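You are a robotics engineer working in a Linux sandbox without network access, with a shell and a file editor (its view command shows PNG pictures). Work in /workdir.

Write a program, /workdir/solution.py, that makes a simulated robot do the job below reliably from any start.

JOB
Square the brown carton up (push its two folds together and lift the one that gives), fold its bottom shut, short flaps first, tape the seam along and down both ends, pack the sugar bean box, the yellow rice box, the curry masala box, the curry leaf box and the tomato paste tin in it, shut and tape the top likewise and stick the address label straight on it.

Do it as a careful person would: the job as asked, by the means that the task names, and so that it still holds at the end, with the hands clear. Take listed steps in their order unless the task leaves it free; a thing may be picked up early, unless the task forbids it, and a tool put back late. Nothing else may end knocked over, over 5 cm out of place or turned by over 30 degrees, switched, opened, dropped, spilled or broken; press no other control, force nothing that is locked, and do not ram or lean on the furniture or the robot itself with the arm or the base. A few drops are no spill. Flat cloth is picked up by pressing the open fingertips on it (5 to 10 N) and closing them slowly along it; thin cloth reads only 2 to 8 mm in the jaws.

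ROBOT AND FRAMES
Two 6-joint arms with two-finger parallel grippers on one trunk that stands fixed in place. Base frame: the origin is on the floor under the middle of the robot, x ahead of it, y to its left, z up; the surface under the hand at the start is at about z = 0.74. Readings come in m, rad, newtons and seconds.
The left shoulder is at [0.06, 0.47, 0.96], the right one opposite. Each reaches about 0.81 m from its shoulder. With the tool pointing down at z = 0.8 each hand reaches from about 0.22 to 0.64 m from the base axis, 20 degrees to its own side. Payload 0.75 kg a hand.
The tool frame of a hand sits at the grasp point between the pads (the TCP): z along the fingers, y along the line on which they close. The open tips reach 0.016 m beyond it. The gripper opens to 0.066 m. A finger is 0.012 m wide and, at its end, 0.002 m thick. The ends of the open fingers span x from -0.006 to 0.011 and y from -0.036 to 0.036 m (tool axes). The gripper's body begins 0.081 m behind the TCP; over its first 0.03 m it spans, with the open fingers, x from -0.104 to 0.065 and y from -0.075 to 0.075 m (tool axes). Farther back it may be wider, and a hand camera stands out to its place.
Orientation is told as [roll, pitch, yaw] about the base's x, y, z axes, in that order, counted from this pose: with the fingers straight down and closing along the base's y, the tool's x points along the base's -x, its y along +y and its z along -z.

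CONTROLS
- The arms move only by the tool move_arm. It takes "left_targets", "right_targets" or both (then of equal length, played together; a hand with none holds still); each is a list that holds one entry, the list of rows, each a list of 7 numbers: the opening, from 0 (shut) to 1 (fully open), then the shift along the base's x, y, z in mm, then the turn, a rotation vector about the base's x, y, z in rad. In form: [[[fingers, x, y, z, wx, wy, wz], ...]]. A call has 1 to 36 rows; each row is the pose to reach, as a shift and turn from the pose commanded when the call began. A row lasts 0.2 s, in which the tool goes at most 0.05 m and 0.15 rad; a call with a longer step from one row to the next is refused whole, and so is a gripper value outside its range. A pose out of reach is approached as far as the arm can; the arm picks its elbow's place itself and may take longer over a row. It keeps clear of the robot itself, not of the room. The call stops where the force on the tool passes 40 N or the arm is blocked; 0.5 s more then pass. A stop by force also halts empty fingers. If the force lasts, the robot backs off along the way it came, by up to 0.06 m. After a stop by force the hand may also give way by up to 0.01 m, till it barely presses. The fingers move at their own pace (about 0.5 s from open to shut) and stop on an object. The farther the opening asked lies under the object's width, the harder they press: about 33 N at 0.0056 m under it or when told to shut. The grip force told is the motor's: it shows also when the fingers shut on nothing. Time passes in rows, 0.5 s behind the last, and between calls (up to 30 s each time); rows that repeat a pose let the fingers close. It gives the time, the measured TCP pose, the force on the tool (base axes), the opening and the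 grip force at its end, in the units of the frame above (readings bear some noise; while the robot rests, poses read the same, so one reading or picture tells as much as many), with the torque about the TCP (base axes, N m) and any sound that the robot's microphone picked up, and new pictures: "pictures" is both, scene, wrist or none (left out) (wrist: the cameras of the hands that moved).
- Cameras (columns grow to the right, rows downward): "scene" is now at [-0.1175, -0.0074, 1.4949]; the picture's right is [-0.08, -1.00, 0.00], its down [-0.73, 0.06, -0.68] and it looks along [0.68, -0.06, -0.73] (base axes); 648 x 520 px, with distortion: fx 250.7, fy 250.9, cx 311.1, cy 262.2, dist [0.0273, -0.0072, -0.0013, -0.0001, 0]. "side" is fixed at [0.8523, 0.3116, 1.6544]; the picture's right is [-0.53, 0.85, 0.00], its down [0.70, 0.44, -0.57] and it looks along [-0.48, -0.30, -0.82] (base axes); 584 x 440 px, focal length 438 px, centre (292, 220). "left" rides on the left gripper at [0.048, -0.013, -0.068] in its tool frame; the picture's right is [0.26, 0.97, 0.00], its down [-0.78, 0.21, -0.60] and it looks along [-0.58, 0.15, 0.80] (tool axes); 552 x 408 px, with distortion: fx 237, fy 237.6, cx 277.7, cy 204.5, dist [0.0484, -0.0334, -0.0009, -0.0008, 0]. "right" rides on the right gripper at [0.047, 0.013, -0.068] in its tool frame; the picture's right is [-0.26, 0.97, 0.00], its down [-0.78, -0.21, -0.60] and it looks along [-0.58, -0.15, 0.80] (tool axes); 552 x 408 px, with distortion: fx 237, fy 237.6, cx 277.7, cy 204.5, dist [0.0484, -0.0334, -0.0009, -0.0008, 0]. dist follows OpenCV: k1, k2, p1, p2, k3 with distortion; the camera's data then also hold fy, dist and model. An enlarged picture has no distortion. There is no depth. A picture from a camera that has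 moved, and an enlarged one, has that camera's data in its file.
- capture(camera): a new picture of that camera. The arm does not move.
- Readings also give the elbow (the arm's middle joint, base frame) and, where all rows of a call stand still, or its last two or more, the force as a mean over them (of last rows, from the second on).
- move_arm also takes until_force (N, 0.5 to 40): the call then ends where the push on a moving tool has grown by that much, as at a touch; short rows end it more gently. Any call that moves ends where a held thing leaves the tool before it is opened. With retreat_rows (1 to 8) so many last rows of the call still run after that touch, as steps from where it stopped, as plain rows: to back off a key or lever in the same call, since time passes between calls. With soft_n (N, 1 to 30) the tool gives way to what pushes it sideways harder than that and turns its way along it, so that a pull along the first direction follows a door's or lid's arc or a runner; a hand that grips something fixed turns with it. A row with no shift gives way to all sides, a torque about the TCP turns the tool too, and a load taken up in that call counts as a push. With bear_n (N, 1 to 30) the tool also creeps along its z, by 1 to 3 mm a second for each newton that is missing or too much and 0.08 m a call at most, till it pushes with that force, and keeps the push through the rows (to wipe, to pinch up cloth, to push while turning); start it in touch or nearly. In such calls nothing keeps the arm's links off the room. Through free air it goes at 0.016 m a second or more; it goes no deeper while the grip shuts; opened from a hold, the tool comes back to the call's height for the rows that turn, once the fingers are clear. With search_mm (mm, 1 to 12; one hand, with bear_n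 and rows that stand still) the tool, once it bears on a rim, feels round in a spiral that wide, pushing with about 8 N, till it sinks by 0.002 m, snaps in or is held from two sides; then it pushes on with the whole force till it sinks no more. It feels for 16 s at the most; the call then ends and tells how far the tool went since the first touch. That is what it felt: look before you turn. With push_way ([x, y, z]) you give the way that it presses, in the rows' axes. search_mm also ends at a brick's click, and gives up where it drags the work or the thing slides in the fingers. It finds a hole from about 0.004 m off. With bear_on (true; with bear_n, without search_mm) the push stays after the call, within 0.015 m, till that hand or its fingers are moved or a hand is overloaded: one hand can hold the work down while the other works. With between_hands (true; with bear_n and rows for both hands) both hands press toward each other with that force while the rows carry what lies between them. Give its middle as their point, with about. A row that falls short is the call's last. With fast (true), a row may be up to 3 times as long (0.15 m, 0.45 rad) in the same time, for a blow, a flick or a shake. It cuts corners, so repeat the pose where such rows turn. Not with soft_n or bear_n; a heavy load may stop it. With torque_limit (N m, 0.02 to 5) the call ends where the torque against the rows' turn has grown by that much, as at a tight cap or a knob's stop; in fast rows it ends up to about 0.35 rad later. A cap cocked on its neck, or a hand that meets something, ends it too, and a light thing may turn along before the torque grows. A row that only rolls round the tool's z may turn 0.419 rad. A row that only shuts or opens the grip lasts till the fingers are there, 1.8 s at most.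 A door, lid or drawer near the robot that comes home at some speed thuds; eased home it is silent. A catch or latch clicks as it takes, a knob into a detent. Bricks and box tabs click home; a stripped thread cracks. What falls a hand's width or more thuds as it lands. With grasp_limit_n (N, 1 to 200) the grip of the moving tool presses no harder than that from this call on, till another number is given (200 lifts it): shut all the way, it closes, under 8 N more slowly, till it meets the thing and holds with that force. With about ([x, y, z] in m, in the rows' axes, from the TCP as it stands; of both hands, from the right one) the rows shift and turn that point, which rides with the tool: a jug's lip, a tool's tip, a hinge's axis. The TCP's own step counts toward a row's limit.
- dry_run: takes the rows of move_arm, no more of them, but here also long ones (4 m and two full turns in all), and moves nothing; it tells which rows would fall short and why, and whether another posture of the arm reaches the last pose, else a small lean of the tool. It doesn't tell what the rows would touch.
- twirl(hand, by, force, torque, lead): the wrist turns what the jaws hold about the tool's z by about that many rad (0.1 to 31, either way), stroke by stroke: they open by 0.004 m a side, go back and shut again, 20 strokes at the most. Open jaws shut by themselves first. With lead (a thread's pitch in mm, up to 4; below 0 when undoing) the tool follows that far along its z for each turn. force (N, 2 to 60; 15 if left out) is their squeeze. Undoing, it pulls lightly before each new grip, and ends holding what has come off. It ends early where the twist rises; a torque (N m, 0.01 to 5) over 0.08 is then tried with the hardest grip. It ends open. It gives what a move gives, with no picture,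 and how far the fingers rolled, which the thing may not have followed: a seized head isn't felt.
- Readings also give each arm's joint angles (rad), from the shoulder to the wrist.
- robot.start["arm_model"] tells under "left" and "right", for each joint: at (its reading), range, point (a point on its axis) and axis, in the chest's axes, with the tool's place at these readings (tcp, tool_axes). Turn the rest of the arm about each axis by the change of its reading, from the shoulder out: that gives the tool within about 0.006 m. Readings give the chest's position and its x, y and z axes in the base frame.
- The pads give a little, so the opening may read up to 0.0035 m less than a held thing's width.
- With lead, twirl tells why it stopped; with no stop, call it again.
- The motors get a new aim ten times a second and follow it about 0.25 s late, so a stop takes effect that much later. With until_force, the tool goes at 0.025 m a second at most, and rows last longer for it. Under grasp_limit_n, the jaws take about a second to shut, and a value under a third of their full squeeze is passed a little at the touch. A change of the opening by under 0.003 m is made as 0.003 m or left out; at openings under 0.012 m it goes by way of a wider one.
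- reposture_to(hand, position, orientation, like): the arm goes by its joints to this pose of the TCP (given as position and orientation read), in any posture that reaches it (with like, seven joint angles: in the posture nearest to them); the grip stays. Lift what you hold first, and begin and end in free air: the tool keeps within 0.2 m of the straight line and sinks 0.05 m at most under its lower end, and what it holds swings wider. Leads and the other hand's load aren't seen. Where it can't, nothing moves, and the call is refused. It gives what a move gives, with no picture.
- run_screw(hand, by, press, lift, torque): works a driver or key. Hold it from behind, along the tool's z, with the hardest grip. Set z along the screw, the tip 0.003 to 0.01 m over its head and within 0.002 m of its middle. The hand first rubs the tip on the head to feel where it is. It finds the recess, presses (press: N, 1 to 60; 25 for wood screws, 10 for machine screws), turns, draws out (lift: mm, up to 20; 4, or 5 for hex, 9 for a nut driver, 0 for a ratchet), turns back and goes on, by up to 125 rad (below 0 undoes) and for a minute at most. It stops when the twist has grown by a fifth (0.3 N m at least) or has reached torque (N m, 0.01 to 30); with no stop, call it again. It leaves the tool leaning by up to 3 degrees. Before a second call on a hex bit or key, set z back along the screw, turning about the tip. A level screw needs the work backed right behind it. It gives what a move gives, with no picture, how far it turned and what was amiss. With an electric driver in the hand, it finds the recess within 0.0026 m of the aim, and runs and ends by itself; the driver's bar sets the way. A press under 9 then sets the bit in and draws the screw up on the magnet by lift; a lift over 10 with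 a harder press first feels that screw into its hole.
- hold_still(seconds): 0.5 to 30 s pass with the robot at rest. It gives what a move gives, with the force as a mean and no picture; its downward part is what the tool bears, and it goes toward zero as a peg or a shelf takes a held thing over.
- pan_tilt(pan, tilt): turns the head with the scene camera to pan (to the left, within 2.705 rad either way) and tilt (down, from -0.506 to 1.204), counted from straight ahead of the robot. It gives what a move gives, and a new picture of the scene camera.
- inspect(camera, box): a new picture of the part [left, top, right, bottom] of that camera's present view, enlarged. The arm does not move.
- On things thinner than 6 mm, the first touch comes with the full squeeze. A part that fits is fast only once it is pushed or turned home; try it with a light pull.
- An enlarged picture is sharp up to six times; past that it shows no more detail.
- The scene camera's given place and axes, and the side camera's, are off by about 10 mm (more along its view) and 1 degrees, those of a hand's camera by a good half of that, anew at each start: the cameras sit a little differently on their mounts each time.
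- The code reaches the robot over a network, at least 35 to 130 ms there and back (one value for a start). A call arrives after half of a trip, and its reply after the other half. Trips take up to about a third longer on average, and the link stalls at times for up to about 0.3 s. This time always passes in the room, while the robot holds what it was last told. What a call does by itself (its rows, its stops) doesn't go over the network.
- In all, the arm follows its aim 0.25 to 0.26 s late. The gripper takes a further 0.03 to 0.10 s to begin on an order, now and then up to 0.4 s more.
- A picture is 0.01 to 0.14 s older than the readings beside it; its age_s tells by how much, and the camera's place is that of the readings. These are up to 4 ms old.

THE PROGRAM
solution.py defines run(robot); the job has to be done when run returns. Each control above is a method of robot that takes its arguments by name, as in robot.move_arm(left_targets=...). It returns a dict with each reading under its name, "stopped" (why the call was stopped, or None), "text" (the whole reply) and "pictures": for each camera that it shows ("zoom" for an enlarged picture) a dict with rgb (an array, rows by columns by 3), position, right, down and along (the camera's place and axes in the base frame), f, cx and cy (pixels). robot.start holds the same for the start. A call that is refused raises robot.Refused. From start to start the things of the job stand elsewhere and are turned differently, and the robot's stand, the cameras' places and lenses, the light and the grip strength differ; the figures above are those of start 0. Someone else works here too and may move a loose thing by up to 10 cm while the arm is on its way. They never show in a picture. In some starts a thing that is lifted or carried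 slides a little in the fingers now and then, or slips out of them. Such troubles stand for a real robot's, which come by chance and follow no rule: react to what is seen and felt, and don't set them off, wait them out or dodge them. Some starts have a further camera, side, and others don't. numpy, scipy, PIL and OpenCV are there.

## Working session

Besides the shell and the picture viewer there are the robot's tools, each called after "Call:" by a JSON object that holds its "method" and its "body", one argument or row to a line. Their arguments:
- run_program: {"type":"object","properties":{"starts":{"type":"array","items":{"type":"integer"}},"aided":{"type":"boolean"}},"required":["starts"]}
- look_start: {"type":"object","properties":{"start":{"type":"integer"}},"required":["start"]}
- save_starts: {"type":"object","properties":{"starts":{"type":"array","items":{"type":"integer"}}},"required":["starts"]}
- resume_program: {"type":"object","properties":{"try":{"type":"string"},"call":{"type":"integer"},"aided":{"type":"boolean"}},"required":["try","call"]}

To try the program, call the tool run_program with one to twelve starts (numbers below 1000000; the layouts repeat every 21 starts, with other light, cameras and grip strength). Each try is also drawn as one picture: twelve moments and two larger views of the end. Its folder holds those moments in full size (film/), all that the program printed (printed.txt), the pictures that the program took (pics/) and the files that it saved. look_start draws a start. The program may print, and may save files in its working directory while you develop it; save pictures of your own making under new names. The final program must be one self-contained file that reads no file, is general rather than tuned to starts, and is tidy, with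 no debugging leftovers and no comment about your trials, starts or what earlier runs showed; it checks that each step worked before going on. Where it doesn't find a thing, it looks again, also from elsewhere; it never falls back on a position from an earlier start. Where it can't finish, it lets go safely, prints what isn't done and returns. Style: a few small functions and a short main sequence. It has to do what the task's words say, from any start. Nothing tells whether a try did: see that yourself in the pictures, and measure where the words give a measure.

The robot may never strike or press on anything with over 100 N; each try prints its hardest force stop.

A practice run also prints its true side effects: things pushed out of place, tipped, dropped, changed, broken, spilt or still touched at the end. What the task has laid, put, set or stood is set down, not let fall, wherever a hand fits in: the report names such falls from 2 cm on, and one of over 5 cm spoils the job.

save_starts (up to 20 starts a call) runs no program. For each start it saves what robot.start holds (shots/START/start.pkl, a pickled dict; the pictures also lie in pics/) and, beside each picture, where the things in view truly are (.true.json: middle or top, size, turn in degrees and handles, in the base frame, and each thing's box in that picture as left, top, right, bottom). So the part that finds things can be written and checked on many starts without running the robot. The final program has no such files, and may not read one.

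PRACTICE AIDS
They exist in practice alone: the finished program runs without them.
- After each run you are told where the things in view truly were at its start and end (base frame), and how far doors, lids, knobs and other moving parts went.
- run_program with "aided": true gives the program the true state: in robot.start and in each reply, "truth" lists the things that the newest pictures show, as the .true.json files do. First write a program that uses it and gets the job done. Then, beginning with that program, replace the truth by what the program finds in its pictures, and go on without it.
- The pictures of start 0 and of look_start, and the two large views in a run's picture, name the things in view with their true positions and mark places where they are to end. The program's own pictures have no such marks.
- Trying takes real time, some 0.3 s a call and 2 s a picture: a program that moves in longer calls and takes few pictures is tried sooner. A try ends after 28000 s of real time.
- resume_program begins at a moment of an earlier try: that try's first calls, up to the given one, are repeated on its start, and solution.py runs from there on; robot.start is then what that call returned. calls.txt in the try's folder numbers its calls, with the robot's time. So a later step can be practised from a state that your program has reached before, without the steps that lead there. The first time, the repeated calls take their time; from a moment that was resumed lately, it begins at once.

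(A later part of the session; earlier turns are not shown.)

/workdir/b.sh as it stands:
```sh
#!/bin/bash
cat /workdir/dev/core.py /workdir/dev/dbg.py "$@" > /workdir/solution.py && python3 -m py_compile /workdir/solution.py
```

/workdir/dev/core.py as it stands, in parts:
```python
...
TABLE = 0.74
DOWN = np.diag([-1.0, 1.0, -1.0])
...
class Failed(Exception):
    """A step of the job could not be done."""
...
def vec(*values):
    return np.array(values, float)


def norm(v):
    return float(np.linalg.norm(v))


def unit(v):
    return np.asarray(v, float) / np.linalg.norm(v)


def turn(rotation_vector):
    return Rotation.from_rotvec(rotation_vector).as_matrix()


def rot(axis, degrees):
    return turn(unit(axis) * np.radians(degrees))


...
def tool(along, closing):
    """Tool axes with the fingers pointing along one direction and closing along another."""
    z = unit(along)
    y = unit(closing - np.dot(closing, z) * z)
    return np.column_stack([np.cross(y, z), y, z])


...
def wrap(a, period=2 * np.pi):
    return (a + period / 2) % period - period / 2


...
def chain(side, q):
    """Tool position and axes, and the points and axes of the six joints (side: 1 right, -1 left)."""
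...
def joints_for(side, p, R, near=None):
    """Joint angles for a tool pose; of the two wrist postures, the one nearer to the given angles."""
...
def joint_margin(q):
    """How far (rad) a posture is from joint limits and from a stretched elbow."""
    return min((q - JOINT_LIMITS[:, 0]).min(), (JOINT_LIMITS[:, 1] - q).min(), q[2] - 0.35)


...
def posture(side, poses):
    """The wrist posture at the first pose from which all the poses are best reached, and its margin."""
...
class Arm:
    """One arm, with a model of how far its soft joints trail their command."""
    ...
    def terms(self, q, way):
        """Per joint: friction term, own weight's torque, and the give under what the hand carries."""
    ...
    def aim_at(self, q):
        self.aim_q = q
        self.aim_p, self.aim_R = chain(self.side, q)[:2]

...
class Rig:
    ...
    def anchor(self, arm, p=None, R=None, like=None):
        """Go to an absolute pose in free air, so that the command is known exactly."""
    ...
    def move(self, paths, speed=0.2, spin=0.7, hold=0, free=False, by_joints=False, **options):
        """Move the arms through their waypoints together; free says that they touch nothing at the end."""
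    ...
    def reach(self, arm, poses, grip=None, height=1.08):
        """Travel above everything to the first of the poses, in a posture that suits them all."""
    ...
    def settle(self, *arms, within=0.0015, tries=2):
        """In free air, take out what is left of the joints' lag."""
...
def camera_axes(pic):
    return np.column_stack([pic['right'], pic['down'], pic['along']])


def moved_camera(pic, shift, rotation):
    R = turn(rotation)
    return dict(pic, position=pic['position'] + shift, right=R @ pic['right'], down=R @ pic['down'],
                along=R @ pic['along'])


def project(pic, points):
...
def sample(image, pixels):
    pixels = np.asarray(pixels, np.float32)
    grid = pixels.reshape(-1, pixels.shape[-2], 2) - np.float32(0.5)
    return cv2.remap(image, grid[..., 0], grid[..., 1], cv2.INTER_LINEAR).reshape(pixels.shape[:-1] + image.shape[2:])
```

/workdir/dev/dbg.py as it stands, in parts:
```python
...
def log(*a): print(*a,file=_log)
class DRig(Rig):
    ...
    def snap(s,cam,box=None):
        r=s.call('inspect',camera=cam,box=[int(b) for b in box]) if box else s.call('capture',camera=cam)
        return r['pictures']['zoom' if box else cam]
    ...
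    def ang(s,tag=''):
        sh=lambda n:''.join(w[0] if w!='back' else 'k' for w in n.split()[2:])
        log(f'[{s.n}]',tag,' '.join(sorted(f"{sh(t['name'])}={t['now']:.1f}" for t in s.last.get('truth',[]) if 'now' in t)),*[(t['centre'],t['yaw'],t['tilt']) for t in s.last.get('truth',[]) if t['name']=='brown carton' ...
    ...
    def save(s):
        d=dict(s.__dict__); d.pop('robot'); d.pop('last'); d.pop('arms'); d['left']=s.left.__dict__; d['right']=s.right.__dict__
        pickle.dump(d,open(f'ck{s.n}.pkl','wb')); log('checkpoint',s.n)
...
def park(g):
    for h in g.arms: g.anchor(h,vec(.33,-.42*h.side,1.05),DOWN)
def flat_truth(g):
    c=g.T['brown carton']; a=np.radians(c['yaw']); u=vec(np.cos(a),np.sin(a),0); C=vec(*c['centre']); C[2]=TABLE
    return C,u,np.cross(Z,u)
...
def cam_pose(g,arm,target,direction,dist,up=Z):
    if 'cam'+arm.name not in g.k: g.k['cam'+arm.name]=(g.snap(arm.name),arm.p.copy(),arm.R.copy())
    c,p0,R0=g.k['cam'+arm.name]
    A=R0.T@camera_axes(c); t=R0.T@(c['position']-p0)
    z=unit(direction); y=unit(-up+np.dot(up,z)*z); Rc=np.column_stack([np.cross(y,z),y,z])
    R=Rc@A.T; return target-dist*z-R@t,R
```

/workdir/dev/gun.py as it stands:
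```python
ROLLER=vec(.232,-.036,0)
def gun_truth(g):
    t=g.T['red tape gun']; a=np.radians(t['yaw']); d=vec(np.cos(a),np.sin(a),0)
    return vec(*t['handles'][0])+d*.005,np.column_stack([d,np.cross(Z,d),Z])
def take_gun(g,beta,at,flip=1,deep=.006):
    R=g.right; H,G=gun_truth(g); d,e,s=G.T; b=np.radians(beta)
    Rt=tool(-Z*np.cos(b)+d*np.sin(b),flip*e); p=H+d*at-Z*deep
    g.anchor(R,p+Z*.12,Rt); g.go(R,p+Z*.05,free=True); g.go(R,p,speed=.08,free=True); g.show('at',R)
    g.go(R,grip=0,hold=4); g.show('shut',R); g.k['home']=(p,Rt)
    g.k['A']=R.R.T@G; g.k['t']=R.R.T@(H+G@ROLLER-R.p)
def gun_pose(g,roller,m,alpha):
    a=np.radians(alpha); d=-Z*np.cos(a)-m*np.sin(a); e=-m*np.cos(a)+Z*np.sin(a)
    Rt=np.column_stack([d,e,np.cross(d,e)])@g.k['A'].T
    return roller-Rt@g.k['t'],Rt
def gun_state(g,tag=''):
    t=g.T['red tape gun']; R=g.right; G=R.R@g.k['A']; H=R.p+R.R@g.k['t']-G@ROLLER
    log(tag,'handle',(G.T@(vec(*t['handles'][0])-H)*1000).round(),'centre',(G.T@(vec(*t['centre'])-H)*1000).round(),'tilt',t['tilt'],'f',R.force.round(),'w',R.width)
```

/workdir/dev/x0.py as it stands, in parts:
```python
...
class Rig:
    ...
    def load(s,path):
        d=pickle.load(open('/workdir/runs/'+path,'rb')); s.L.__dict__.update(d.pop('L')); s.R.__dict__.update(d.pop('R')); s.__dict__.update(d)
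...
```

View /workdir/start0/pics/000_scene.png

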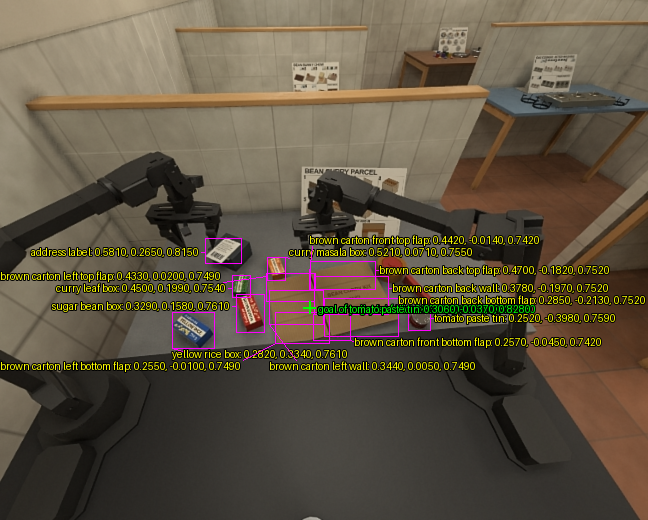

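```bash
cd /workdir && cat > dev/e17.py <<'E'
def run(robot):
    g=DRig(robot); L,R=g.arms; park(g)
    C,u,n=flat_truth(g); M=C+u*.085; rs=np.random.RandomState(1); D=[]
    D.append(dict(kind='scene',pic=g.snap('scene')))
    T=dict(g.T)
    for a in g.arms:
        views=[]
        while len(views)<36:
            az=rs.uniform(0,2*np.pi); el=np.radians(rs.uniform(35,90)); d=vec(np.cos(az)*np.cos(el),np.sin(az)*np.cos(el),-np.sin(el))
            p,Rt=cam_pose(g,a,M+vec(*rs.uniform(-.06,.06,2),0),d,rs.uniform(.27,.38),up=unit(rs.randn(3)))
            q=joints_for(a.side,p,Rt)
            if len(views)%2: q=wrap(q*[1,1,1,1,-1,1]+[0,0,0,np.pi,0,np.pi])
            w=p-.2*Rt[:,2]
            if joint_margin(q)>.12 and p[2]>.93 and w[2]>.95 and p[0]<.58 and p[0]>.2 and w[0]<.58 and w[0]>.12 and p[1]*a.side<.15 and w[1]*a.side<.15: views.append((p,Rt,q))
        cur=a.q
        while views:
            k=min(range(len(views)),key=lambda k:norm(views[k][2]-cur)); p,Rt,cur=views.pop(k)
            try: g.anchor(a,p,Rt,cur)
            except robot.Refused as e: log('refused',str(e)[:100]); continue
            D.append(dict(kind=a.name,pic=g.snap(a.name),q=a.q.copy(),p=a.p.copy(),R=a.R.copy(),aim=a.aim_q.copy(),sent=a.sent,f=a.force))
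        g.anchor(a,vec(.33,-.42*a.side,1.05),DOWN,joints_for(a.side,vec(.33,-.42*a.side,1.05),DOWN))
    pickle.dump((D,T),open('D.pkl','wb'))
E
./b.sh dev/e17.py
```

```text
(no output)
```

Call:
{"method": "run_program", "body": {
  "starts": [11,5,2],
  "aided": true
}}

```text
start 11: the program ran to its end; ended at 125 s after 151 calls; force stops 0; side effects: none; picture: runs/026_start11/film.png
truly, at the start (base frame, m): brown carton middle [0.376, 0.075, 0.742], turned -90.0 degrees; sugar bean box middle [0.261, 0.299, 0.761], turned -174.0 degrees; brown carton inside top [0.331, 0.075, 0.828], turned -90.0 degrees; yellow rice box middle [0.339, 0.416, 0.761], turned -121.0 degrees; curry masala box middle [0.463, 0.358, 0.755], turned 91.0 degrees; curry leaf box middle [0.564, 0.127, 0.754], turned -107.0 degrees; tomato paste tin middle [0.271, -0.285, 0.759], turned -90.0 degrees; address label middle [0.591, 0.3, 0.815], turned -90.0 degrees; brown carton back wall middle [0.376, -0.095, 0.752], turned to 178.0 degrees (shut 90.0, open 0.0); brown carton back bottom flap middle [0.282, -0.095, 0.752], turned to 0.0 degrees (shut 90.0, open 0.0); brown carton right bottom flap middle [0.286, -0.13, 0.745], turned to -0.0 degrees (shut 90.0, open 0.0); brown carton back top flap middle [0.47, -0.095, 0.752], turned to 0.0 degrees (shut 90.0, open 0.0); brown carton right top flap middle [0.466, -0.13, 0.745], turned to -0.0 degrees (shut 90.0, open 0.0); brown carton front bottom flap middle [0.282, 0.075, 0.742], turned to 0.0 degrees (shut 90.0, open 0.0); brown carton left wall middle [0.376, 0.11, 0.749], turned to 2.0 degrees (shut 90.0, open 0.0); brown carton left bottom flap middle [0.286, 0.11, 0.749], turned to 0.0 degrees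 (shut 90.0, open 0.0)
truly, at the end (base frame, m): sugar bean box middle [0.261, 0.299, 0.761], turned -174.0 degrees; brown carton inside top [0.331, 0.075, 0.828], turned -90.0 degrees; yellow rice box middle [0.339, 0.416, 0.761], turned -121.0 degrees; curry masala box middle [0.463, 0.358, 0.755], turned 91.0 degrees; curry leaf box middle [0.564, 0.127, 0.754], turned -107.0 degrees; tomato paste tin middle [0.271, -0.285, 0.759], turned -90.0 degrees; address label middle [0.591, 0.3, 0.815], turned -90.0 degrees; red tape gun middle [0.42, -0.331, 0.769], turned 10.0 degrees; label feeder middle [0.617, 0.3, 0.777], turned -90.0 degrees; brown carton right wall middle [0.376, -0.13, 0.745], turned to 2.0 degrees (shut 90.0, open 0.0); brown carton right bottom flap middle [0.286, -0.13, 0.745], turned to -0.0 degrees (shut 90.0, open 0.0); brown carton left bottom flap middle [0.286, 0.11, 0.749], turned to 0.0 degrees (shut 90.0, open 0.0); brown carton left wall middle [0.376, 0.11, 0.749], turned to 2.0 degrees (shut 90.0, open 0.0); brown carton right top flap middle [0.466, -0.13, 0.745], turned to -0.0 degrees (shut 90.0, open 0.0); brown carton back wall middle [0.376, -0.095, 0.752], turned to 178.0 degrees (shut 90.0, open 0.0); brown carton back bottom flap middle [0.282, -0.095, 0.752], turned to 0.0 degrees (shut 90.0, open 0.0)
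truly, parts that move: brown carton back wall turns from 90 (shut) to 0 (open) degrees: 178 at the start, 178 to 178 on the way, 178 at the end; brown carton back bottom flap turns from 90 (shut) to 0 (open) degrees: 0 at the start, 0 to 0 on the way, 0 at the end; brown carton right bottom flap turns from 90 (shut) to 0 (open) degrees: -0 at the start, -0 to -0 on the way, -0 at the end; brown carton back top flap turns from 90 (shut) to 0 (open) degrees: 0 at the start, 0 to 0 on the way, 0 at the end; brown carton right top flap turns from 90 (shut) to 0 (open) degrees: -0 at the start, -0 to -0 on the way, -0 at the end; brown carton front bottom flap turns from 90 (shut) to 0 (open) degrees: 0 at the start, 0 to 0 on the way, 0 at the end; brown carton left wall turns from 90 (shut) to 0 (open) degrees: 2 at the start, 2 to 2 on the way, 2 at the end; brown carton left bottom flap turns from 90 (shut) to 0 (open) degrees: 0 at the start, 0 to 0 on the way, 0 at the end

start 5: the program ran to its end; ended at 128 s after 151 calls; force stops 0; side effects: none; picture: runs/026_start5/film.png
truly, at the start (base frame, m): brown carton middle [0.451, 0.085, 0.742], turned -81.0 degrees; sugar bean box middle [0.434, 0.272, 0.761], turned -175.0 degrees; brown carton inside top [0.407, 0.078, 0.828], turned -81.0 degrees; yellow rice box middle [0.271, 0.239, 0.761], turned -56.0 degrees; curry masala box middle [0.317, 0.415, 0.755], turned 169.0 degrees; curry leaf box middle [0.436, 0.432, 0.754], turned 42.0 degrees; tomato paste tin middle [0.244, -0.338, 0.759], turned -107.0 degrees; address label middle [0.675, 0.171, 0.815], turned -126.0 degrees; brown carton back bottom flap middle [0.384, -0.097, 0.752], turned to 0.0 degrees (shut 90.0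, open 0.0); brown carton front bottom flap middle [0.358, 0.071, 0.742], turned to 0.0 degrees (shut 90.0, open 0.0); brown carton left bottom flap middle [0.357, 0.106, 0.749], turned to 0.0 degrees (shut 90.0, open 0.0); brown carton back wall middle [0.477, -0.083, 0.752], turned to 178.0 degrees (shut 90.0, open 0.0); brown carton left wall middle [0.446, 0.12, 0.749], turned to 2.0 degrees (shut 90.0, open 0.0); brown carton back top flap middle [0.569, -0.069, 0.752], turned to 0.0 degrees (shut 90.0, open 0.0); brown carton front top flap middle [0.544, 0.099, 0.742], turned to 0.0 degrees (shut 90.0, open 0.0); brown carton left top flap middle [0.535, 0.133, 0.749], turned to 0.0 degrees (shut 90.0, open 0.0)
truly, at the end (base frame, m): sugar bean box middle [0.434, 0.272, 0.761], turned -175.0 degrees; brown carton inside top [0.407, 0.078, 0.828], turned -81.0 degrees; yellow rice box middle [0.271, 0.239, 0.761], turned -56.0 degrees; curry masala box middle [0.317, 0.415, 0.755], turned 169.0 degrees; curry leaf box middle [0.436, 0.432, 0.754], turned 42.0 degrees; tomato paste tin middle [0.244, -0.338, 0.759], turned -107.0 degrees; address label middle [0.675, 0.171, 0.815], turned -126.0 degrees; red tape gun middle [0.429, -0.396, 0.769], turned 27.0 degrees; brown carton right bottom flap middle [0.393, -0.131, 0.745], turned to -0.0 degrees (shut 90.0, open 0.0); brown carton left bottom flap middle [0.357, 0.106, 0.749], turned to 0.0 degrees (shut 90.0, open 0.0); brown carton back bottom flap middle [0.384, -0.097, 0.752], turned to 0.0 degrees (shut 90.0, open 0.0); brown carton left wall middle [0.446, 0.12, 0.749], turned to 2.0 degrees (shut 90.0, open 0.0)
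truly, parts that move: brown carton back bottom flap turns from 90 (shut) to 0 (open) degrees: 0 at the start, 0 to 0 on the way, 0 at the end; brown carton front bottom flap turns from 90 (shut) to 0 (open) degrees: 0 at the start, 0 to 0 on the way, 0 at the end; brown carton left bottom flap turns from 90 (shut) to 0 (open) degrees: 0 at the start, 0 to 0 on the way, 0 at the end; brown carton back wall turns from 90 (shut) to 0 (open) degrees: 178 at the start, 178 to 178 on the way, 178 at the end; brown carton left wall turns from 90 (shut) to 0 (open) degrees: 2 at the start, 2 to 2 on the way, 2 at the end; brown carton back top flap turns from 90 (shut) to 0 (open) degrees: 0 at the start, 0 to 0 on the way, 0 at the end; brown carton front top flap turns from 90 (shut) to 0 (open) degrees: 0 at the start, 0 to 0 on the way, 0 at the end; brown carton left top flap turns from 90 (shut) to 0 (open) degrees: 0 at the start, 0 to 0 on the way, 0 at the end

start 2: the program ran to its end; ended at 139 s after 151 calls; force stops 0; side effects: none; picture: runs/026_start2/film.png
truly, at the start (base frame, m): brown carton middle [0.361, -0.011, 0.742], turned -81.0 degrees; sugar bean box middle [0.286, 0.218, 0.761], turned 17.0 degrees; brown carton inside top [0.317, -0.018, 0.828], turned -81.0 degrees; yellow rice box middle [0.464, 0.317, 0.761], turned -90.0 degrees; curry masala box middle [0.504, 0.194, 0.755], turned -90.0 degrees; curry leaf box middle [0.293, 0.375, 0.754], turned 109.0 degrees; tomato paste tin middle [0.293, -0.354, 0.759], turned -59.0 degrees; address label middle [0.635, 0.08, 0.815], turned -104.0 degrees; brown carton left wall middle [0.355, 0.024, 0.749], turned to 2.0 degrees (shut 90.0, open 0.0); brown carton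 front bottom flap middle [0.268, -0.027, 0.742], turned to 0.0 degrees (shut 90.0, open 0.0); brown carton left bottom flap middle [0.266, 0.009, 0.749], turned to 0.0 degrees (shut 90.0, open 0.0); brown carton back wall middle [0.389, -0.179, 0.752], turned to 178.0 degrees (shut 90.0, open 0.0); brown carton front top flap middle [0.453, 0.004, 0.742], turned to 0.0 degrees (shut 90.0, open 0.0); brown carton left top flap middle [0.444, 0.038, 0.749], turned to 0.0 degrees (shut 90.0, open 0.0); brown carton back bottom flap middle [0.296, -0.194, 0.752], turned to 0.0 degrees (shut 90.0, open 0.0); brown carton back top flap middle [0.481, -0.163, 0.752], turned to 0.0 degrees (shut 90.0, open 0.0)
truly, at the end (base frame, m): sugar bean box middle [0.286, 0.218, 0.761], turned 17.0 degrees; brown carton inside top [0.317, -0.018, 0.828], turned -81.0 degrees; yellow rice box middle [0.464, 0.317, 0.761], turned -90.0 degrees; curry masala box middle [0.504, 0.194, 0.755], turned -90.0 degrees; curry leaf box middle [0.293, 0.375, 0.754], turned 109.0 degrees; tomato paste tin middle [0.293, -0.354, 0.759], turned -59.0 degrees; address label middle [0.635, 0.08, 0.815], turned -104.0 degrees; red tape gun middle [0.387, -0.474, 0.769], turned -8.0 degrees; brown carton right bottom flap middle [0.306, -0.228, 0.745], turned to -0.0 degrees (shut 90.0, open 0.0); brown carton right wall middle [0.394, -0.214, 0.745], turned to 2.0 degrees (shut 90.0, open 0.0); brown carton back bottom flap middle [0.296, -0.194, 0.752], turned to 0.0 degrees (shut 90.0, open 0.0); brown carton back wall middle [0.389, -0.179, 0.752], turned to 178.0 degrees (shut 90.0, open 0.0); leaflet middle [0.676, -0.334, 0.873], turned -86.0 degrees; brown carton back top flap middle [0.481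, -0.163, 0.752], turned to 0.0 degrees (shut 90.0, open 0.0)
truly, parts that move: brown carton left wall turns from 90 (shut) to 0 (open) degrees: 2 at the start, 2 to 2 on the way, 2 at the end; brown carton front bottom flap turns from 90 (shut) to 0 (open) degrees: 0 at the start, 0 to 0 on the way, 0 at the end; brown carton left bottom flap turns from 90 (shut) to 0 (open) degrees: 0 at the start, 0 to 0 on the way, 0 at the end; brown carton back wall turns from 90 (shut) to 0 (open) degrees: 178 at the start, 178 to 178 on the way, 178 at the end; brown carton front top flap turns from 90 (shut) to 0 (open) degrees: 0 at the start, 0 to 0 on the way, 0 at the end; brown carton left top flap turns from 90 (shut) to 0 (open) degrees: 0 at the start, 0 to 0 on the way, 0 at the end; brown carton back bottom flap turns from 90 (shut) to 0 (open) degrees: 0 at the start, 0 to 0 on the way, 0 at the end; brown carton back top flap turns from 90 (shut) to 0 (open) degrees: 0 at the start, 0 to 0 on the way, 0 at the end
```

```bash
cd /workdir && cat tmp/ana1.py | head -20; python3 mont.py 026_start5 '0[0-4][05]_*,0[5-7][05]*' 4 330; ls runs/026_start5/pics | head -5
```

```text
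import sys; sys.path.insert(0,'/workdir/dev')
from x0 import *
def jac(h,q):
    p,R,_,_=fk(h,q); J=np.zeros((6,6))
    for i in range(6):
        d=q.copy(); d[i]+=1e-5; p2,R2,_,_=fk(h,d); J[:3,i]=(p2-p)/1e-5; J[3:,i]=rotvec(R2@R.T)/1e-5
    return J
if __name__=='__main__':
  for run in ('005_start11','005_start5'):
    D,T=pickle.load(open(f'/workdir/runs/{run}/D.pkl','rb'))
    for h in ('left','right'):
        E=[];TQ=[];DQ=[];K=[];FE=[]
        for a,b in zip(D[:-1],D[1:]):
            H=b[h]
            if np.allclose(a[h]['cp'],H['cp']) and b['kind']!='still': continue
            if b['kind']=='still' and np.allclose(D[D.index(b) if False else 0][h]['cp'],9): continue
            qc=ik(h,H['cp'],H['cR']); qm=ik(h,H['p'],H['R'])
            FE.append(np.r_[fk(h,H['q'])[0]-H['p'],qm-H['q']])
            E.append(qc-qm); TQ.append(jac(h,qm).T@np.r_[H['f'],H['tq']]); DQ.append(qm-ik(h,a[h]['p'],a[h]['R'])); K.append(b['kind'])
        E,TQ,DQ=map(np.array,(E,TQ,DQ)); K=np.array(K)
/workdir/runs/026_start5 10
000_left.json
000_left.png
000_right.json
000_right.png
000_scene.json
```

View /workdir/tmp/m.png

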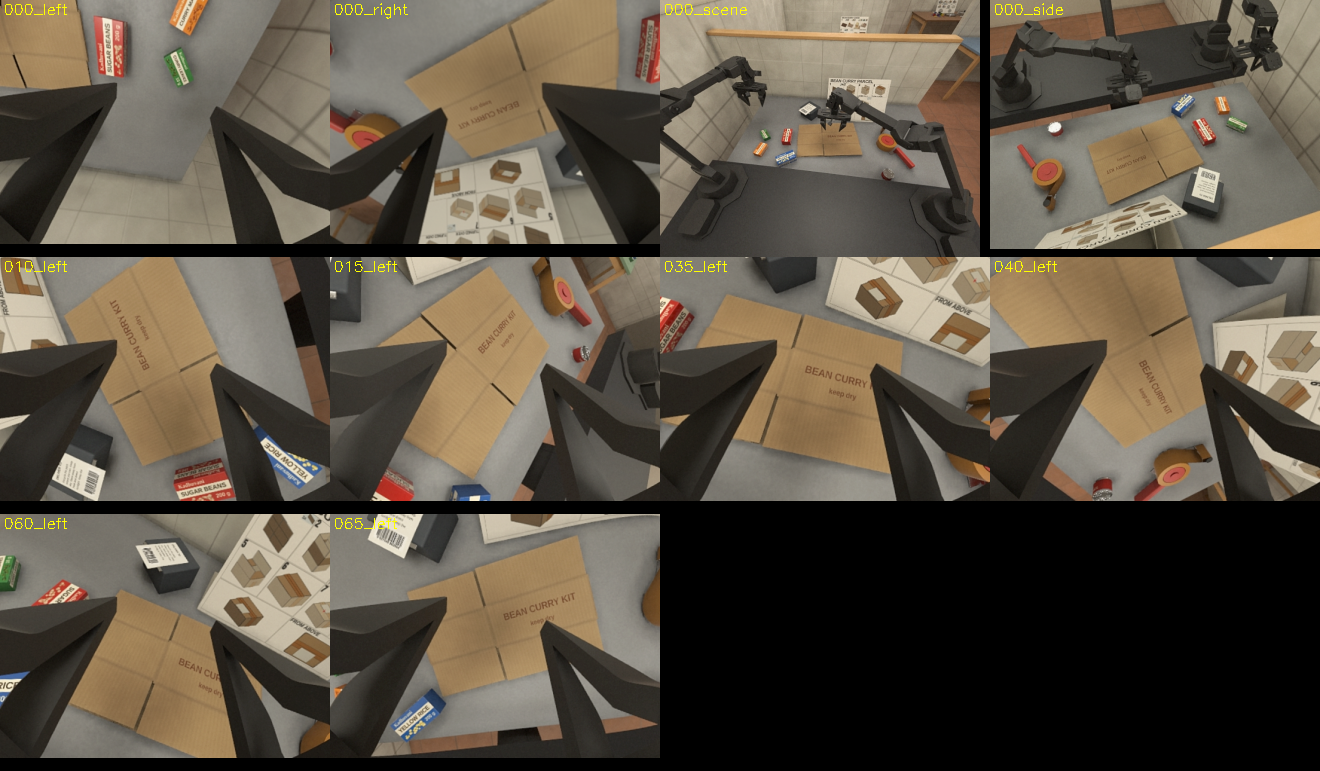

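```bash
cd /workdir && cat > tmp/cal1.py <<'E'
import sys,pickle; sys.path.insert(0,'/workdir/dev')
from core import *
np.set_printoptions(precision=4,suppress=True,linewidth=200)
def segs():
    S=[]
    for s in(1,-1):
        S+=[((-.115,s*.1365,.004),(.045,s*.1365,.004),(0,s,0)),((.06,s*.1365,.013),(.285,s*.1365,.013),(0,s,0))]
    S+=[((-.1215,-.045,.005),(-.1215,.045,.005),(-1,0,0)),((.2915,-.045,.012),(.2915,.045,.012),(1,0,0))]
    for s in(1,-1):
        S+=[((-.118,s*.06,.005),(-.118,s*.13,.005),(-1,0,0)),((.288,s*.06,.012),(.288,s*.13,.012),(1,0,0))]
    return S
def model(T):
    c=T['brown carton']; a=np.radians(c['yaw']); u=vec(np.cos(a),np.sin(a),0); n=np.cross(Z,u); C=vec(*c['centre']); C[2]=.74
    B=np.array([u,n,Z]); P=[];N=[]
    for a,b,o in segs():
        a,b,o=map(np.array,(a,b,o)); k=int(np.linalg.norm(b-a)/.005)
        P+=[C+(a+(b-a)*t)@B for t in np.linspace(0,1,k)]; N+=[np.cross(Z,o)@B]*k
    return np.array(P),np.array(N)
def feats(rgb):
    f=cv2.GaussianBlur(rgb.astype(np.float32),(0,0),.7); return (f[...,0]-f[...,2]), f.sum(2)/3
def search(cc,P,N,img,lum,rng,mask):
    H,W=img.shape
    uv=project(cc,P); t=project(cc,P+N*.001)-uv; t/=np.linalg.norm(t,axis=1)[:,None]; nn=np.c_[-t[:,1],t[:,0]]
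    s=np.arange(-rng-3,rng+3.1,.5); pts=uv[:,None]+nn[:,None]*s[None,:,None]
    pr=sample(img,pts); m=sample(mask,pts)
    gr=pr[:,:-4]-pr[:,4:]; gr[(np.maximum(m[:,:-4],m[:,4:])>0)]=0; gr[:,:4]=0; gr[:,-4:]=0
    k=gr.argmax(1); i=np.arange(len(k)); ok=(gr[i,k]>14)&(uv>6).all(1)&(uv<[W-6,H-6]).all(1)&(m[:,len(s)//2]==0)
    a,b,c=gr[i,k-1],gr[i,k],gr[i,np.minimum(k+1,gr.shape[1]-1)]; sub=np.clip(.5*(a-c)/np.minimum(a-2*b+c,-1e-6),-1,1)*.5
    return ok,uv+nn*(s[k+2]+sub)[:,None],nn
def fitcam(c,T,mask,x=None,ranges=(25,15,8,5,3,3)):
    P,N=model(T); img,lum=feats(c['rgb']); x=np.zeros(6) if x is None else x
    mv=lambda x:moved_camera(c,x[:3],x[3:])
    for rng in ranges:
        ok,tg,nn=search(mv(x),P,N,img,lum,rng,mask)
        f=lambda x:np.r_[((project(mv(x),P[ok])-tg[ok])*nn[ok]).sum(1),x[:3]/.03,x[3:]/.1]
        r=least_squares(f,x,loss='cauchy',f_scale=max(.7,rng/5)); x=r.x
    good=np.abs(r.fun[:-6])<1
    return x,good.sum(),np.median(np.abs(r.fun)),(P[ok][good],tg[ok][good],nn[ok][good])
if __name__=='__main__':
  out={}
  for run in ('026_start11','026_start5','026_start2'):
    D,T=pickle.load(open(f'/workdir/runs/{run}/D.pkl','rb'))
    for h in ('left','right'):
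        V=[d for d in D if d['kind']==h]
        lum=np.percentile([feats(d['pic']['rgb'])[1] for d in V],80,axis=0)
        mask=cv2.dilate((lum<.62*np.median(lum[:150])).astype(np.uint8),np.ones((7,7))).astype(np.float32)
        cv2.imwrite(f'/workdir/tmp/mask_{h}.png',mask*255)
        for d in V:
            x,n,e,obs=fitcam(d['pic'],T,mask); c=d['pic']
            tcp=x[:3]+np.cross(x[3:],d['p']-c['position'])
            c=dict(c); c.pop('rgb'); out.setdefault((run,h),[]).append(dict(d,pic=c,x=x,n=n,e=e,obs=obs))
            if run=='026_start5' and h=='right': print(h[0],'tcp',np.round(tcp*1000),'tool',np.round(np.degrees(d['R'].T@x[3:]),1),n,round(e,2),np.round(d['q'],1))
  pickle.dump(out,open('/workdir/tmp/cal.pkl','wb'))
E
python3 tmp/cal1.py
```

```text
r tcp [-2.  2. -2.] tool [0.9 0.5 1.5] 211 0.21 [ 0.8  0.5  1.3 -0.1  1.4 -1. ]
r tcp [-2.  0. -2.] tool [1.  0.8 1.7] 176 0.12 [ 0.9  0.4  1.3 -0.4  1.4 -1.4]
r tcp [-4. -1. -2.] tool [1.  1.4 1.7] 173 0.08 [ 0.8  0.5  1.2 -0.3  1.2 -1.9]
r tcp [ 2.  0. -1.] tool [0.4 0.7 1.7] 160 0.12 [ 0.8  0.5  1.2 -0.4  0.9 -2.3]
r tcp [ 3. -1.  1.] tool [0.6 0.7 2. ] 164 0.09 [ 1.   0.6  1.1 -0.4  0.9 -2.6]
r tcp [-0.  5.  4.] tool [0.  1.2 1.8] 191 0.13 [ 1.3  0.7  1.1 -1.1  1.  -2.6]
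r tcp [-0.  6.  2.] tool [-0.3  1.   1.6] 212 0.15 [ 1.4  0.8  1.1 -1.1  1.  -2.7]
r tcp [1. 3. 2.] tool [0.3 1.2 1.7] 170 0.15 [ 1.2  0.4  1.5 -1.   0.7 -2.3]
r tcp [1. 2. 1.] tool [0.7 1.  1.6] 168 0.18 [ 1.   0.4  1.6 -1.1  0.7 -1.9]
r tcp [0. 5. 2.] tool [0.8 1.  1.8] 151 0.13 [ 1.2  0.4  1.8 -1.6  0.9 -1.5]
r tcp [1. 0. 4.] tool [1.  0.5 2.1] 137 0.24 [ 1.3  0.8  1.  -1.1  1.4 -1.7]
r tcp [-2.  2.  0.] tool [1.  0.7 1.8] 154 0.23 [ 1.3  0.8  0.9 -0.8  1.6 -1.3]
r tcp [ 1.  3. -3.] tool [ 0.5 -0.   1.5] 137 0.11 [ 0.5  0.4  1.8 -1.6 -0.5 -1.6]
r tcp [ 1. -4. -6.] tool [0.2 1.  1.4] 191 0.13 [ 0.6  0.3  1.6 -2.2 -0.9 -1.7]
r tcp [ 0.  3. -2.] tool [0.4 0.3 1.1] 122 0.13 [ 0.7  0.5  1.3 -2.4 -1.1 -2.3]
r tcp [ 1.  2. -3.] tool [0.4 0.  1.3] 169 0.09 [ 0.6  0.5  1.3 -2.5 -1.4 -2.4]
r tcp [ 2.  1. -2.] tool [0.1 0.2 1.3] 157 0.12 [ 0.8  0.7  1.  -2.7 -1.4 -1.9]
r tcp [ 1. -0. -3.] tool [-0.2  0.1  1.6] 217 0.09 [ 0.7  0.8  0.5 -2.5 -1.6 -1.4]
r tcp [ 2. -1. -1.] tool [-0.2  0.5  1.6] 222 0.1 [ 0.8  0.7  0.7 -2.8 -1.1 -0.9]
r tcp [ 2. -1. -2.] tool [-0.1  0.5  1.5] 187 0.11 [ 0.7  0.5  1.2 -2.7 -0.9 -1. ]
r tcp [ 1. -1. -4.] tool [-0.2  0.3  1.5] 171 0.16 [ 0.5  0.5  1.1 -2.7 -0.9 -0.4]
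r tcp [3. 4. 1.] tool [0.2 0.6 1.3] 168 0.13 [ 0.9  0.1  1.9 -2.6 -0.6 -2.1]
r tcp [-1.  3. -1.] tool [0.5 1.1 1.3] 189 0.24 [ 0.4  0.3  1.7 -2.7 -1.4  2.3]
r tcp [2. 6. 1.] tool [-0.   0.3  0.8] 146 0.18 [ 1.   0.3  1.7 -0.1  0.4  2.7]
r tcp [ 1. -1. -1.] tool [-0.   1.1  1.4] 177 0.11 [0.8 0.4 1.4 0.1 0.6 2.8]
r tcp [ 1. -1. -3.] tool [-0.2  0.7  1.5] 161 0.12 [0.6 0.5 1.2 0.4 0.8 2.8]
r tcp [ 2. -0.  0.] tool [0.1 1.  1.6] 157 0.12 [0.8 0.3 1.5 0.5 0.5 2.2]
r tcp [ 1. -0. -2.] tool [0.2 0.8 1.4] 151 0.13 [0.7 0.3 1.7 1.  0.5 1.7]
r tcp [2. 3. 2.] tool [0.4 0.8 1.3] 173 0.16 [ 0.9 -0.1  2.2  1.  -0.1  1.7]
r tcp [3. 3. 3.] tool [0.7 0.7 1.7] 166 0.15 [ 1.3 -0.   2.1  1.8 -0.6  1.5]
r tcp [5. 5. 7.] tool [ 0.8 -0.5  1.9] 138 0.17 [ 1.3  0.2  2.   1.6 -0.9  2. ]
r tcp [-1.  2. -3.] tool [0.5 0.1 1.1] 208 0.16 [0.6 0.1 2.1 2.1 0.2 1.6]
r tcp [ 2. -1.  1.] tool [0.4 0.7 1.6] 176 0.16 [ 1.   0.4  1.5  2.6 -0.9  0.8]
r tcp [ 3. -1.  1.] tool [0.4 0.6 2.1] 145 0.11 [ 1.   0.6  1.1  2.6 -0.9  0.6]
r tcp [ 0. -2.  0.] tool [0.4 0.6 1.9] 181 0.1 [ 1.   0.8  0.7  2.6 -1.5  1.1]
r tcp [-1.  1. -1.] tool [0.4 0.9 1.3] 153 0.17 [ 0.8  0.5  1.4  2.9 -1.2  1.6][ WARN:0@0.729] global loadsave.cpp:1063 imwrite_ Unsupported depth image for selected encoder is fallbacked to CV_8U.
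```

```bash
cd /workdir && cat > tmp/cal2.py <<'E'
import sys,pickle; sys.path.insert(0,'/workdir/dev')
from core import *
np.set_printoptions(precision=2,suppress=True,linewidth=200)
out=pickle.load(open('/workdir/tmp/cal.pkl','rb'))
def prep(h,V):
    a=Arm(h,1 if h=='right' else -1)
    for d in V:
        d['own']=a.terms(d['q'],np.zeros(6))[1]
        d['t']=d['R'].T@(d['pic']['position']-d['p']); d['A']=d['R'].T@camera_axes(d['pic'])
        d['lag']=joints_for(a.side,*d['sent'],d['q'])-d['q']
    return a.side
def cam(side,d,P):
    q=d['q']+P['off']+P['comp']*d['own']+P['back']*np.tanh(d['own']/P.get('w',.02))+P['lag']*d['lag']+P['sin']*np.sin(d['q'])+P['cos']*np.cos(d['q'])+P['gain']*d['q']
    p,R,pts,ax=chain(side,q)
    p=p+P['len'][0]*unit(pts[2]-pts[0])+P['len'][1]*unit(pts[3]-pts[2])
    B=turn(P['base'][3:]); p=pts[0]+B@(p-pts[0])+P['base'][:3]; R=B@R
    A=R@turn(P['mount'][3:])@d['A']
    return dict(d['pic'],position=p+R@(d['t']+P['mount'][:3]),right=A[:,0],down=A[:,1],along=A[:,2])
SIG=dict(off=[.03]*6,mount=[.01]*3+[.02]*3,comp=[1e-9,.003,.005,.02,.02,1e-9],back=[1e-9,.01,.01,.01,.01,1e-9],lag=[.5]*6,base=[.005]*3+[.01]*3,sin=[.01]*6,cos=[.01]*6,gain=[.01]*6,len=[.003]*6)
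def fit(side,V,keys):
    def P(x):
        r={k:np.zeros(6) for k in SIG}; r.update({k:x[6*i:6*i+6]*SIG[k] for i,k in enumerate(keys)}); return r
    def res(x):
        p=P(x); return np.concatenate([((project(cam(side,d,p),d['obs'][0][::4])-d['obs'][1][::4])*d['obs'][2][::4]).sum(1) for d in V]+[x*.5])
    r=least_squares(res,np.zeros(6*len(keys)),loss='soft_l1'); return P(r.x),np.sqrt(np.mean(r.fun**2))
if __name__=='__main__':
  for (run,h),V in out.items():
    V=[d for d in V if d['n']>100 and d['e']<.35]; side=prep(h,V)
    tc=np.array([d['x'][:3]+np.cross(d['x'][3:],d['p']-d['pic']['position']) for d in V])
    print(run,h,len(V),'raw tcp rms',np.sqrt((tc**2).sum(1).mean())*1000)
    for keys in (['mount'],['off','mount'],['off','mount','comp'],['off','mount','back'],['off','mount','comp','back'],['off','mount','comp','back','lag'],['off','mount','comp','back','base'],['off','mount','comp','back','gain'],['off','mount','comp','back','sin','cos']):
        p,e=fit(side,V,keys); print('  ',keys[2:],round(e,2),*([f'{k} {p[k]*1000}' for k in keys] if len(keys)==4 and keys[-1]=='back' else []))
E
time python3 tmp/cal2.py
```

```text
026_start11 left 34 raw tcp rms 14.692054277281247
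   [] 14.67
   [] 0.6
   ['comp'] 0.53
   ['back'] 0.6
   ['comp', 'back'] 0.53 off [-35.62 -12.35  11.84  98.58 -11.17  31.3 ] mount [ 4.37  4.25 -4.65  2.35 -1.38 -3.08] comp [-0.   -0.73  0.44 -2.41 -1.35 -0.  ] back [ 0.    1.35 -1.29  0.2  -0.09  0.  ]
   ['comp', 'back', 'lag'] 0.5
   ['comp', 'back', 'base'] 0.44
   ['comp', 'back', 'gain'] 0.52
   ['comp', 'back', 'sin', 'cos'] 0.51
026_start11 right 36 raw tcp rms 11.122236025563092
   [] 11.43
   [] 0.5
   ['comp'] 0.46
   ['back'] 0.5
   ['comp', 'back'] 0.46 off [ 14.74  14.36  -7.72 -57.82  13.77  -1.41] mount [-6.22 -1.4   2.99  2.09  7.58 -7.01] comp [ 0.    0.5   0.6   1.46 -1.83 -0.  ] back [ 0.   -1.55  0.85  0.03  0.17  0.  ]
   ['comp', 'back', 'lag'] 0.45
   ['comp', 'back', 'base'] 0.39
   ['comp', 'back', 'gain'] 0.45
   ['comp', 'back', 'sin', 'cos'] 0.43
026_start5 left 34 raw tcp rms 10.802469880459382
   [] 8.79
   [] 0.8
   ['comp'] 0.65
   ['back'] 0.79
   ['comp', 'back'] 0.65 off [-15.48   9.92   3.53   9.98  32.61   1.25] mount [ 0.37  0.24  1.57 -1.8  -4.84 -1.75] comp [ 0.    0.82  1.35  3.09 -1.29  0.  ] back [ 0.   -1.1  -0.37 -0.16 -0.01  0.  ]
   ['comp', 'back', 'lag'] 0.62
   ['comp', 'back', 'base'] 0.53
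   ['comp', 'back', 'gain'] 0.59
   ['comp', 'back', 'sin', 'cos'] 0.57
026_start5 right 36 raw tcp rms 4.280204559336713
   [] 2.35
   [] 0.48
   ['comp'] 0.47
   ['back'] 0.48
   ['comp', 'back'] 0.47 off [  9.8    5.29  -5.26 -14.66  -2.05  87.88] mount [ -0.46   1.32   1.1    1.15   5.38 -47.15] comp [-0.    0.07  0.91 -2.26 -1.01  0.  ] back [ 0.   -0.59  0.59 -0.24 -0.35  0.  ]
   ['comp', 'back', 'lag'] 0.45
   ['comp', 'back', 'base'] 0.4
   ['comp', 'back', 'gain'] 0.44
   ['comp', 'back', 'sin', 'cos'] 0.43
026_start2 left 35 raw tcp rms 14.798765607908928
   [] 10.12
   [] 0.76
   ['comp'] 0.75
   ['back'] 0.75
   ['comp', 'back'] 0.74 off [-20.8    6.76 -13.35  50.56  34.6  -30.6 ] mount [  3.91  -4.46  -3.67 -17.46   4.45 -40.18] comp [ 0.    0.24  0.08 -0.77 -0.19 -0.  ] back [-0.   -0.74  1.45 -0.86 -0.32  0.  ]
   ['comp', 'back', 'lag'] 0.71
   ['comp', 'back', 'base'] 0.59
   ['comp', 'back', 'gain'] 0.73
   ['comp', 'back', 'sin', 'cos'] 0.69
026_start2 right 36 raw tcp rms 6.66606080727083
   [] 4.95
   [] 0.63
   ['comp'] 0.59
   ['back'] 0.63
   ['comp', 'back'] 0.58 off [ 10.62  -1.43  -0.09 -24.51 -13.03   7.51] mount [  3.3    0.36  -3.14  -8.74 -13.48  -8.7 ] comp [-0.   -0.11 -0.54 -7.85  1.45 -0.  ] back [ 0.    0.15  0.    1.06 -0.59  0.  ]
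   ['comp', 'back', 'lag'] 0.53
   ['comp', 'back', 'base'] 0.44
   ['comp', 'back', 'gain'] 0.55
   ['comp', 'back', 'sin', 'cos'] 0.53
real	0m53.812s
user	1m36.820s
sys	0m0.139s
```

```bash
cd /workdir
cat > tmp/cal3.py <<'E'
from cal2 import *
SIG['mount']=[.005]*3+[.008]*3; SIG['off']=[.04]*6
np.set_printoptions(precision=4)
for (run,h),V in out.items():
    V=[d for d in V if d['n']>100 and d['e']<.35]; side=prep(h,V)
    keys=['off','mount']
    def P(x):
        r={k:np.zeros(6) for k in SIG}; r.update({k:x[6*i:6*i+6]*SIG[k] for i,k in enumerate(keys)}); return r
    def res(x):
        p=P(x); return np.concatenate([((project(cam(side,d,p),d['obs'][0][::4])-d['obs'][1][::4])*d['obs'][2][::4]).sum(1) for d in V]+[x*3])
    r=least_squares(res,np.zeros(12),method='lm'); p=P(r.x)
    print(run,h,p['off'].round(4).tolist(),p['mount'].round(4).tolist())
E
cd tmp && python3 cal3.py
```

```text
026_start11 left [-0.0355, -0.0058, 0.0098, 0.0986, -0.0111, 0.0334] [0.0044, 0.004, -0.0051, 0.002, -0.0013, -0.0019]
026_start11 right [0.015, 0.0105, -0.0099, -0.0582, 0.0137, -0.0078] [-0.0062, -0.0012, 0.0034, 0.0018, 0.0074, -0.0005]
026_start5 left [-0.015, 0.0036, -0.0007, 0.0089, 0.0325, 0.0042] [0.0003, -0.0002, 0.0015, -0.0021, -0.0038, -0.0002]
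026_start5 right [0.01, 0.0074, -0.0109, -0.0147, -0.0021, 0.0403] [-0.0008, 0.0037, 0.0007, 0.0013, 0.0044, 0.0008]
026_start2 left [-0.0206, 0.0071, -0.0162, 0.0504, 0.0346, 0.0092] [0.0046, -0.0023, -0.0043, -0.0172, 0.004, -0.0006]
026_start2 right [0.0109, 0.0023, 0.0001, -0.0247, -0.013, -0.0] [0.0032, 0.0014, -0.0038, -0.0076, -0.0138, 0.0001]
```

```bash
cd /workdir && cat >> dev/dbg.py <<'E'
CAL11=dict(left=([-0.0355, -0.0058, 0.0098, 0.0986, -0.0111, 0.0334],[0.0044, 0.004, -0.0051, 0.002, -0.0013, -0.0019]),right=([0.015, 0.0105, -0.0099, -0.0582, 0.0137, -0.0078],[-0.0062, -0.0012, 0.0034, 0.0018, 0.0074, -0.0005]))
def set_cal(g,cal=CAL11):
    for a in g.arms:
        d=vec(*cal[a.name][0])-a.offset; a.offset=a.offset+d; a.q=a.q+d; a.p,a.R=chain(a.side,a.q)[:2]; a.aim_at(a.aim_q+d); a.mount=vec(*cal[a.name][1])
E
cat > dev/box.py <<'E'
def box_truth(g,snap=True):
    if snap: g.snap('scene')
    T={t['name'].replace('brown carton ',''):t for t in g.last['truth']}
    if 'back wall' in T:
        t=T['back wall']; c=vec(*t['centre']); b=unit(t['axis']); u=vec(*t['pivot'])-c; u=unit(u-b*(u@b)); w=np.cross(u,b)
        if 'brown carton' in T:
            if w@(c-vec(*T['brown carton']['centre']))<0: w=-w
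            return (c+vec(*T['brown carton']['centre']))/2,u,w,b
        return c-.085*w,u,w,b
    for n,s in (('left wall',1),('right wall',-1)):
        if n in T:
            t=T[n]; c=vec(*t['centre']); b=unit(t['axis']); w=s*(vec(*t['pivot'])-c); w=unit(w-b*(w@b)); u=np.cross(b,w)
            return c+s*.12*u,u,w,b
    raise Failed(str(list(T)))
def clamp_pose(side,at,axis,up,tilt,gap,roll):
    t=np.radians(tilt); R=tool(-side*axis*np.cos(t)-up*np.sin(t),roll*np.cross(axis,up))
    return at+side*axis*(.122+gap+.0085*abs(np.sin(t)))-R@vec(.0025,0,.016),R
def clamp_turn(g,A0,axis,degrees,A1,high,tilts,yaw=0,sq=.016,grip=1.):
    """Press both hands on the end walls at A0 (axis: left to right), roll the box away from the robot, set it down with that point at A1."""
    L,R=g.arms
    def pose(a,f,z,gap,roll):
        Q=rot(Z,yaw*f)@rot(-axis,degrees*f); at=A0+(A1-A0)*f; at[2]=z
        return clamp_pose(a.side,at,Q@axis,Q@Z,tilts[0]+f*(tilts[1]-tilts[0]),gap,roll)
    n=int(abs(degrees)/15)
    way=[(0,A0[2])]+[(k/n,max(A0[2]+.02,high-.04) if k==0 else high) for k in range(n+1)]+[(1,A1[2])]
    roll={}
    for a in g.arms:
        m={r:posture(a.side,[pose(a,f,z,0,r) for f,z in way]) for r in (1,-1)}; log(a.name,m,{r:pose(a,0,1,0,r)[1][2,0].round(1) for r in m})
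        roll[a]=max(m,key=lambda r:min(m[r][1],.25)-.1*pose(a,0,1,0,r)[1][2,0])
    for a in g.arms: g.reach(a,[pose(a,0,A0[2],.025,roll[a])]+[pose(a,f,z,0,roll[a]) for f,z in way],grip)
    g.move({a:[pose(a,0,A0[2],.012,roll[a])] for a in g.arms},speed=.05,free=True); g.settle(L,R); gap=0
    lag=lambda ax:sum(-a.side*(a.aim_p-a.p)@ax for a in g.arms)
    for k in range(6):
        g.move({a:[pose(a,0,A0[2],gap,roll[a])] for a in g.arms},speed=.03); log('lag',gap,round(lag(axis),4),L.force,R.force)
        if lag(axis)>sq-.003: break
        gap-=min(.006,(sq-lag(axis))/2)
    g.snap('scene'); g.ang()
    for k in range(1,len(way),2):
        g.move({a:[pose(a,f,z,gap,roll[a]) for f,z in way[k:k+2]] for a in g.arms},speed=.1,spin=.5); f=way[k:k+2][-1][0]; ax=rot(Z,yaw*f)@axis; l=lag(ax); gap+=max(-.004,(l-sq)/3)
        o,u,w,b=box_truth(g); log('turn',f,'lag',round(l,4),o.round(3),u.round(2),b.round(2),L.q.round(1),R.q.round(1))
    g.move({a:[pose(a,1,A1[2],.03,roll[a])] for a in g.arms},speed=.06)
E
cat > dev/e18.py <<'E'
def run(robot):
    g=DRig(robot,'015_start11/ck56'); L,R=g.arms; set_cal(g)
    O,u,w,b=box_truth(g); log(O,u,w,b); g.ang(); u=unit(u*[1,1,0])
    clamp_turn(g,O,u,90,vec(.376,-.01,TABLE+.137),TABLE+.18,(30,0))
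    g.snap('scene'); g.ang(); g.save()
E
./b.sh dev/gun.py dev/box.py dev/e18.py
```

```text
(no output)
```

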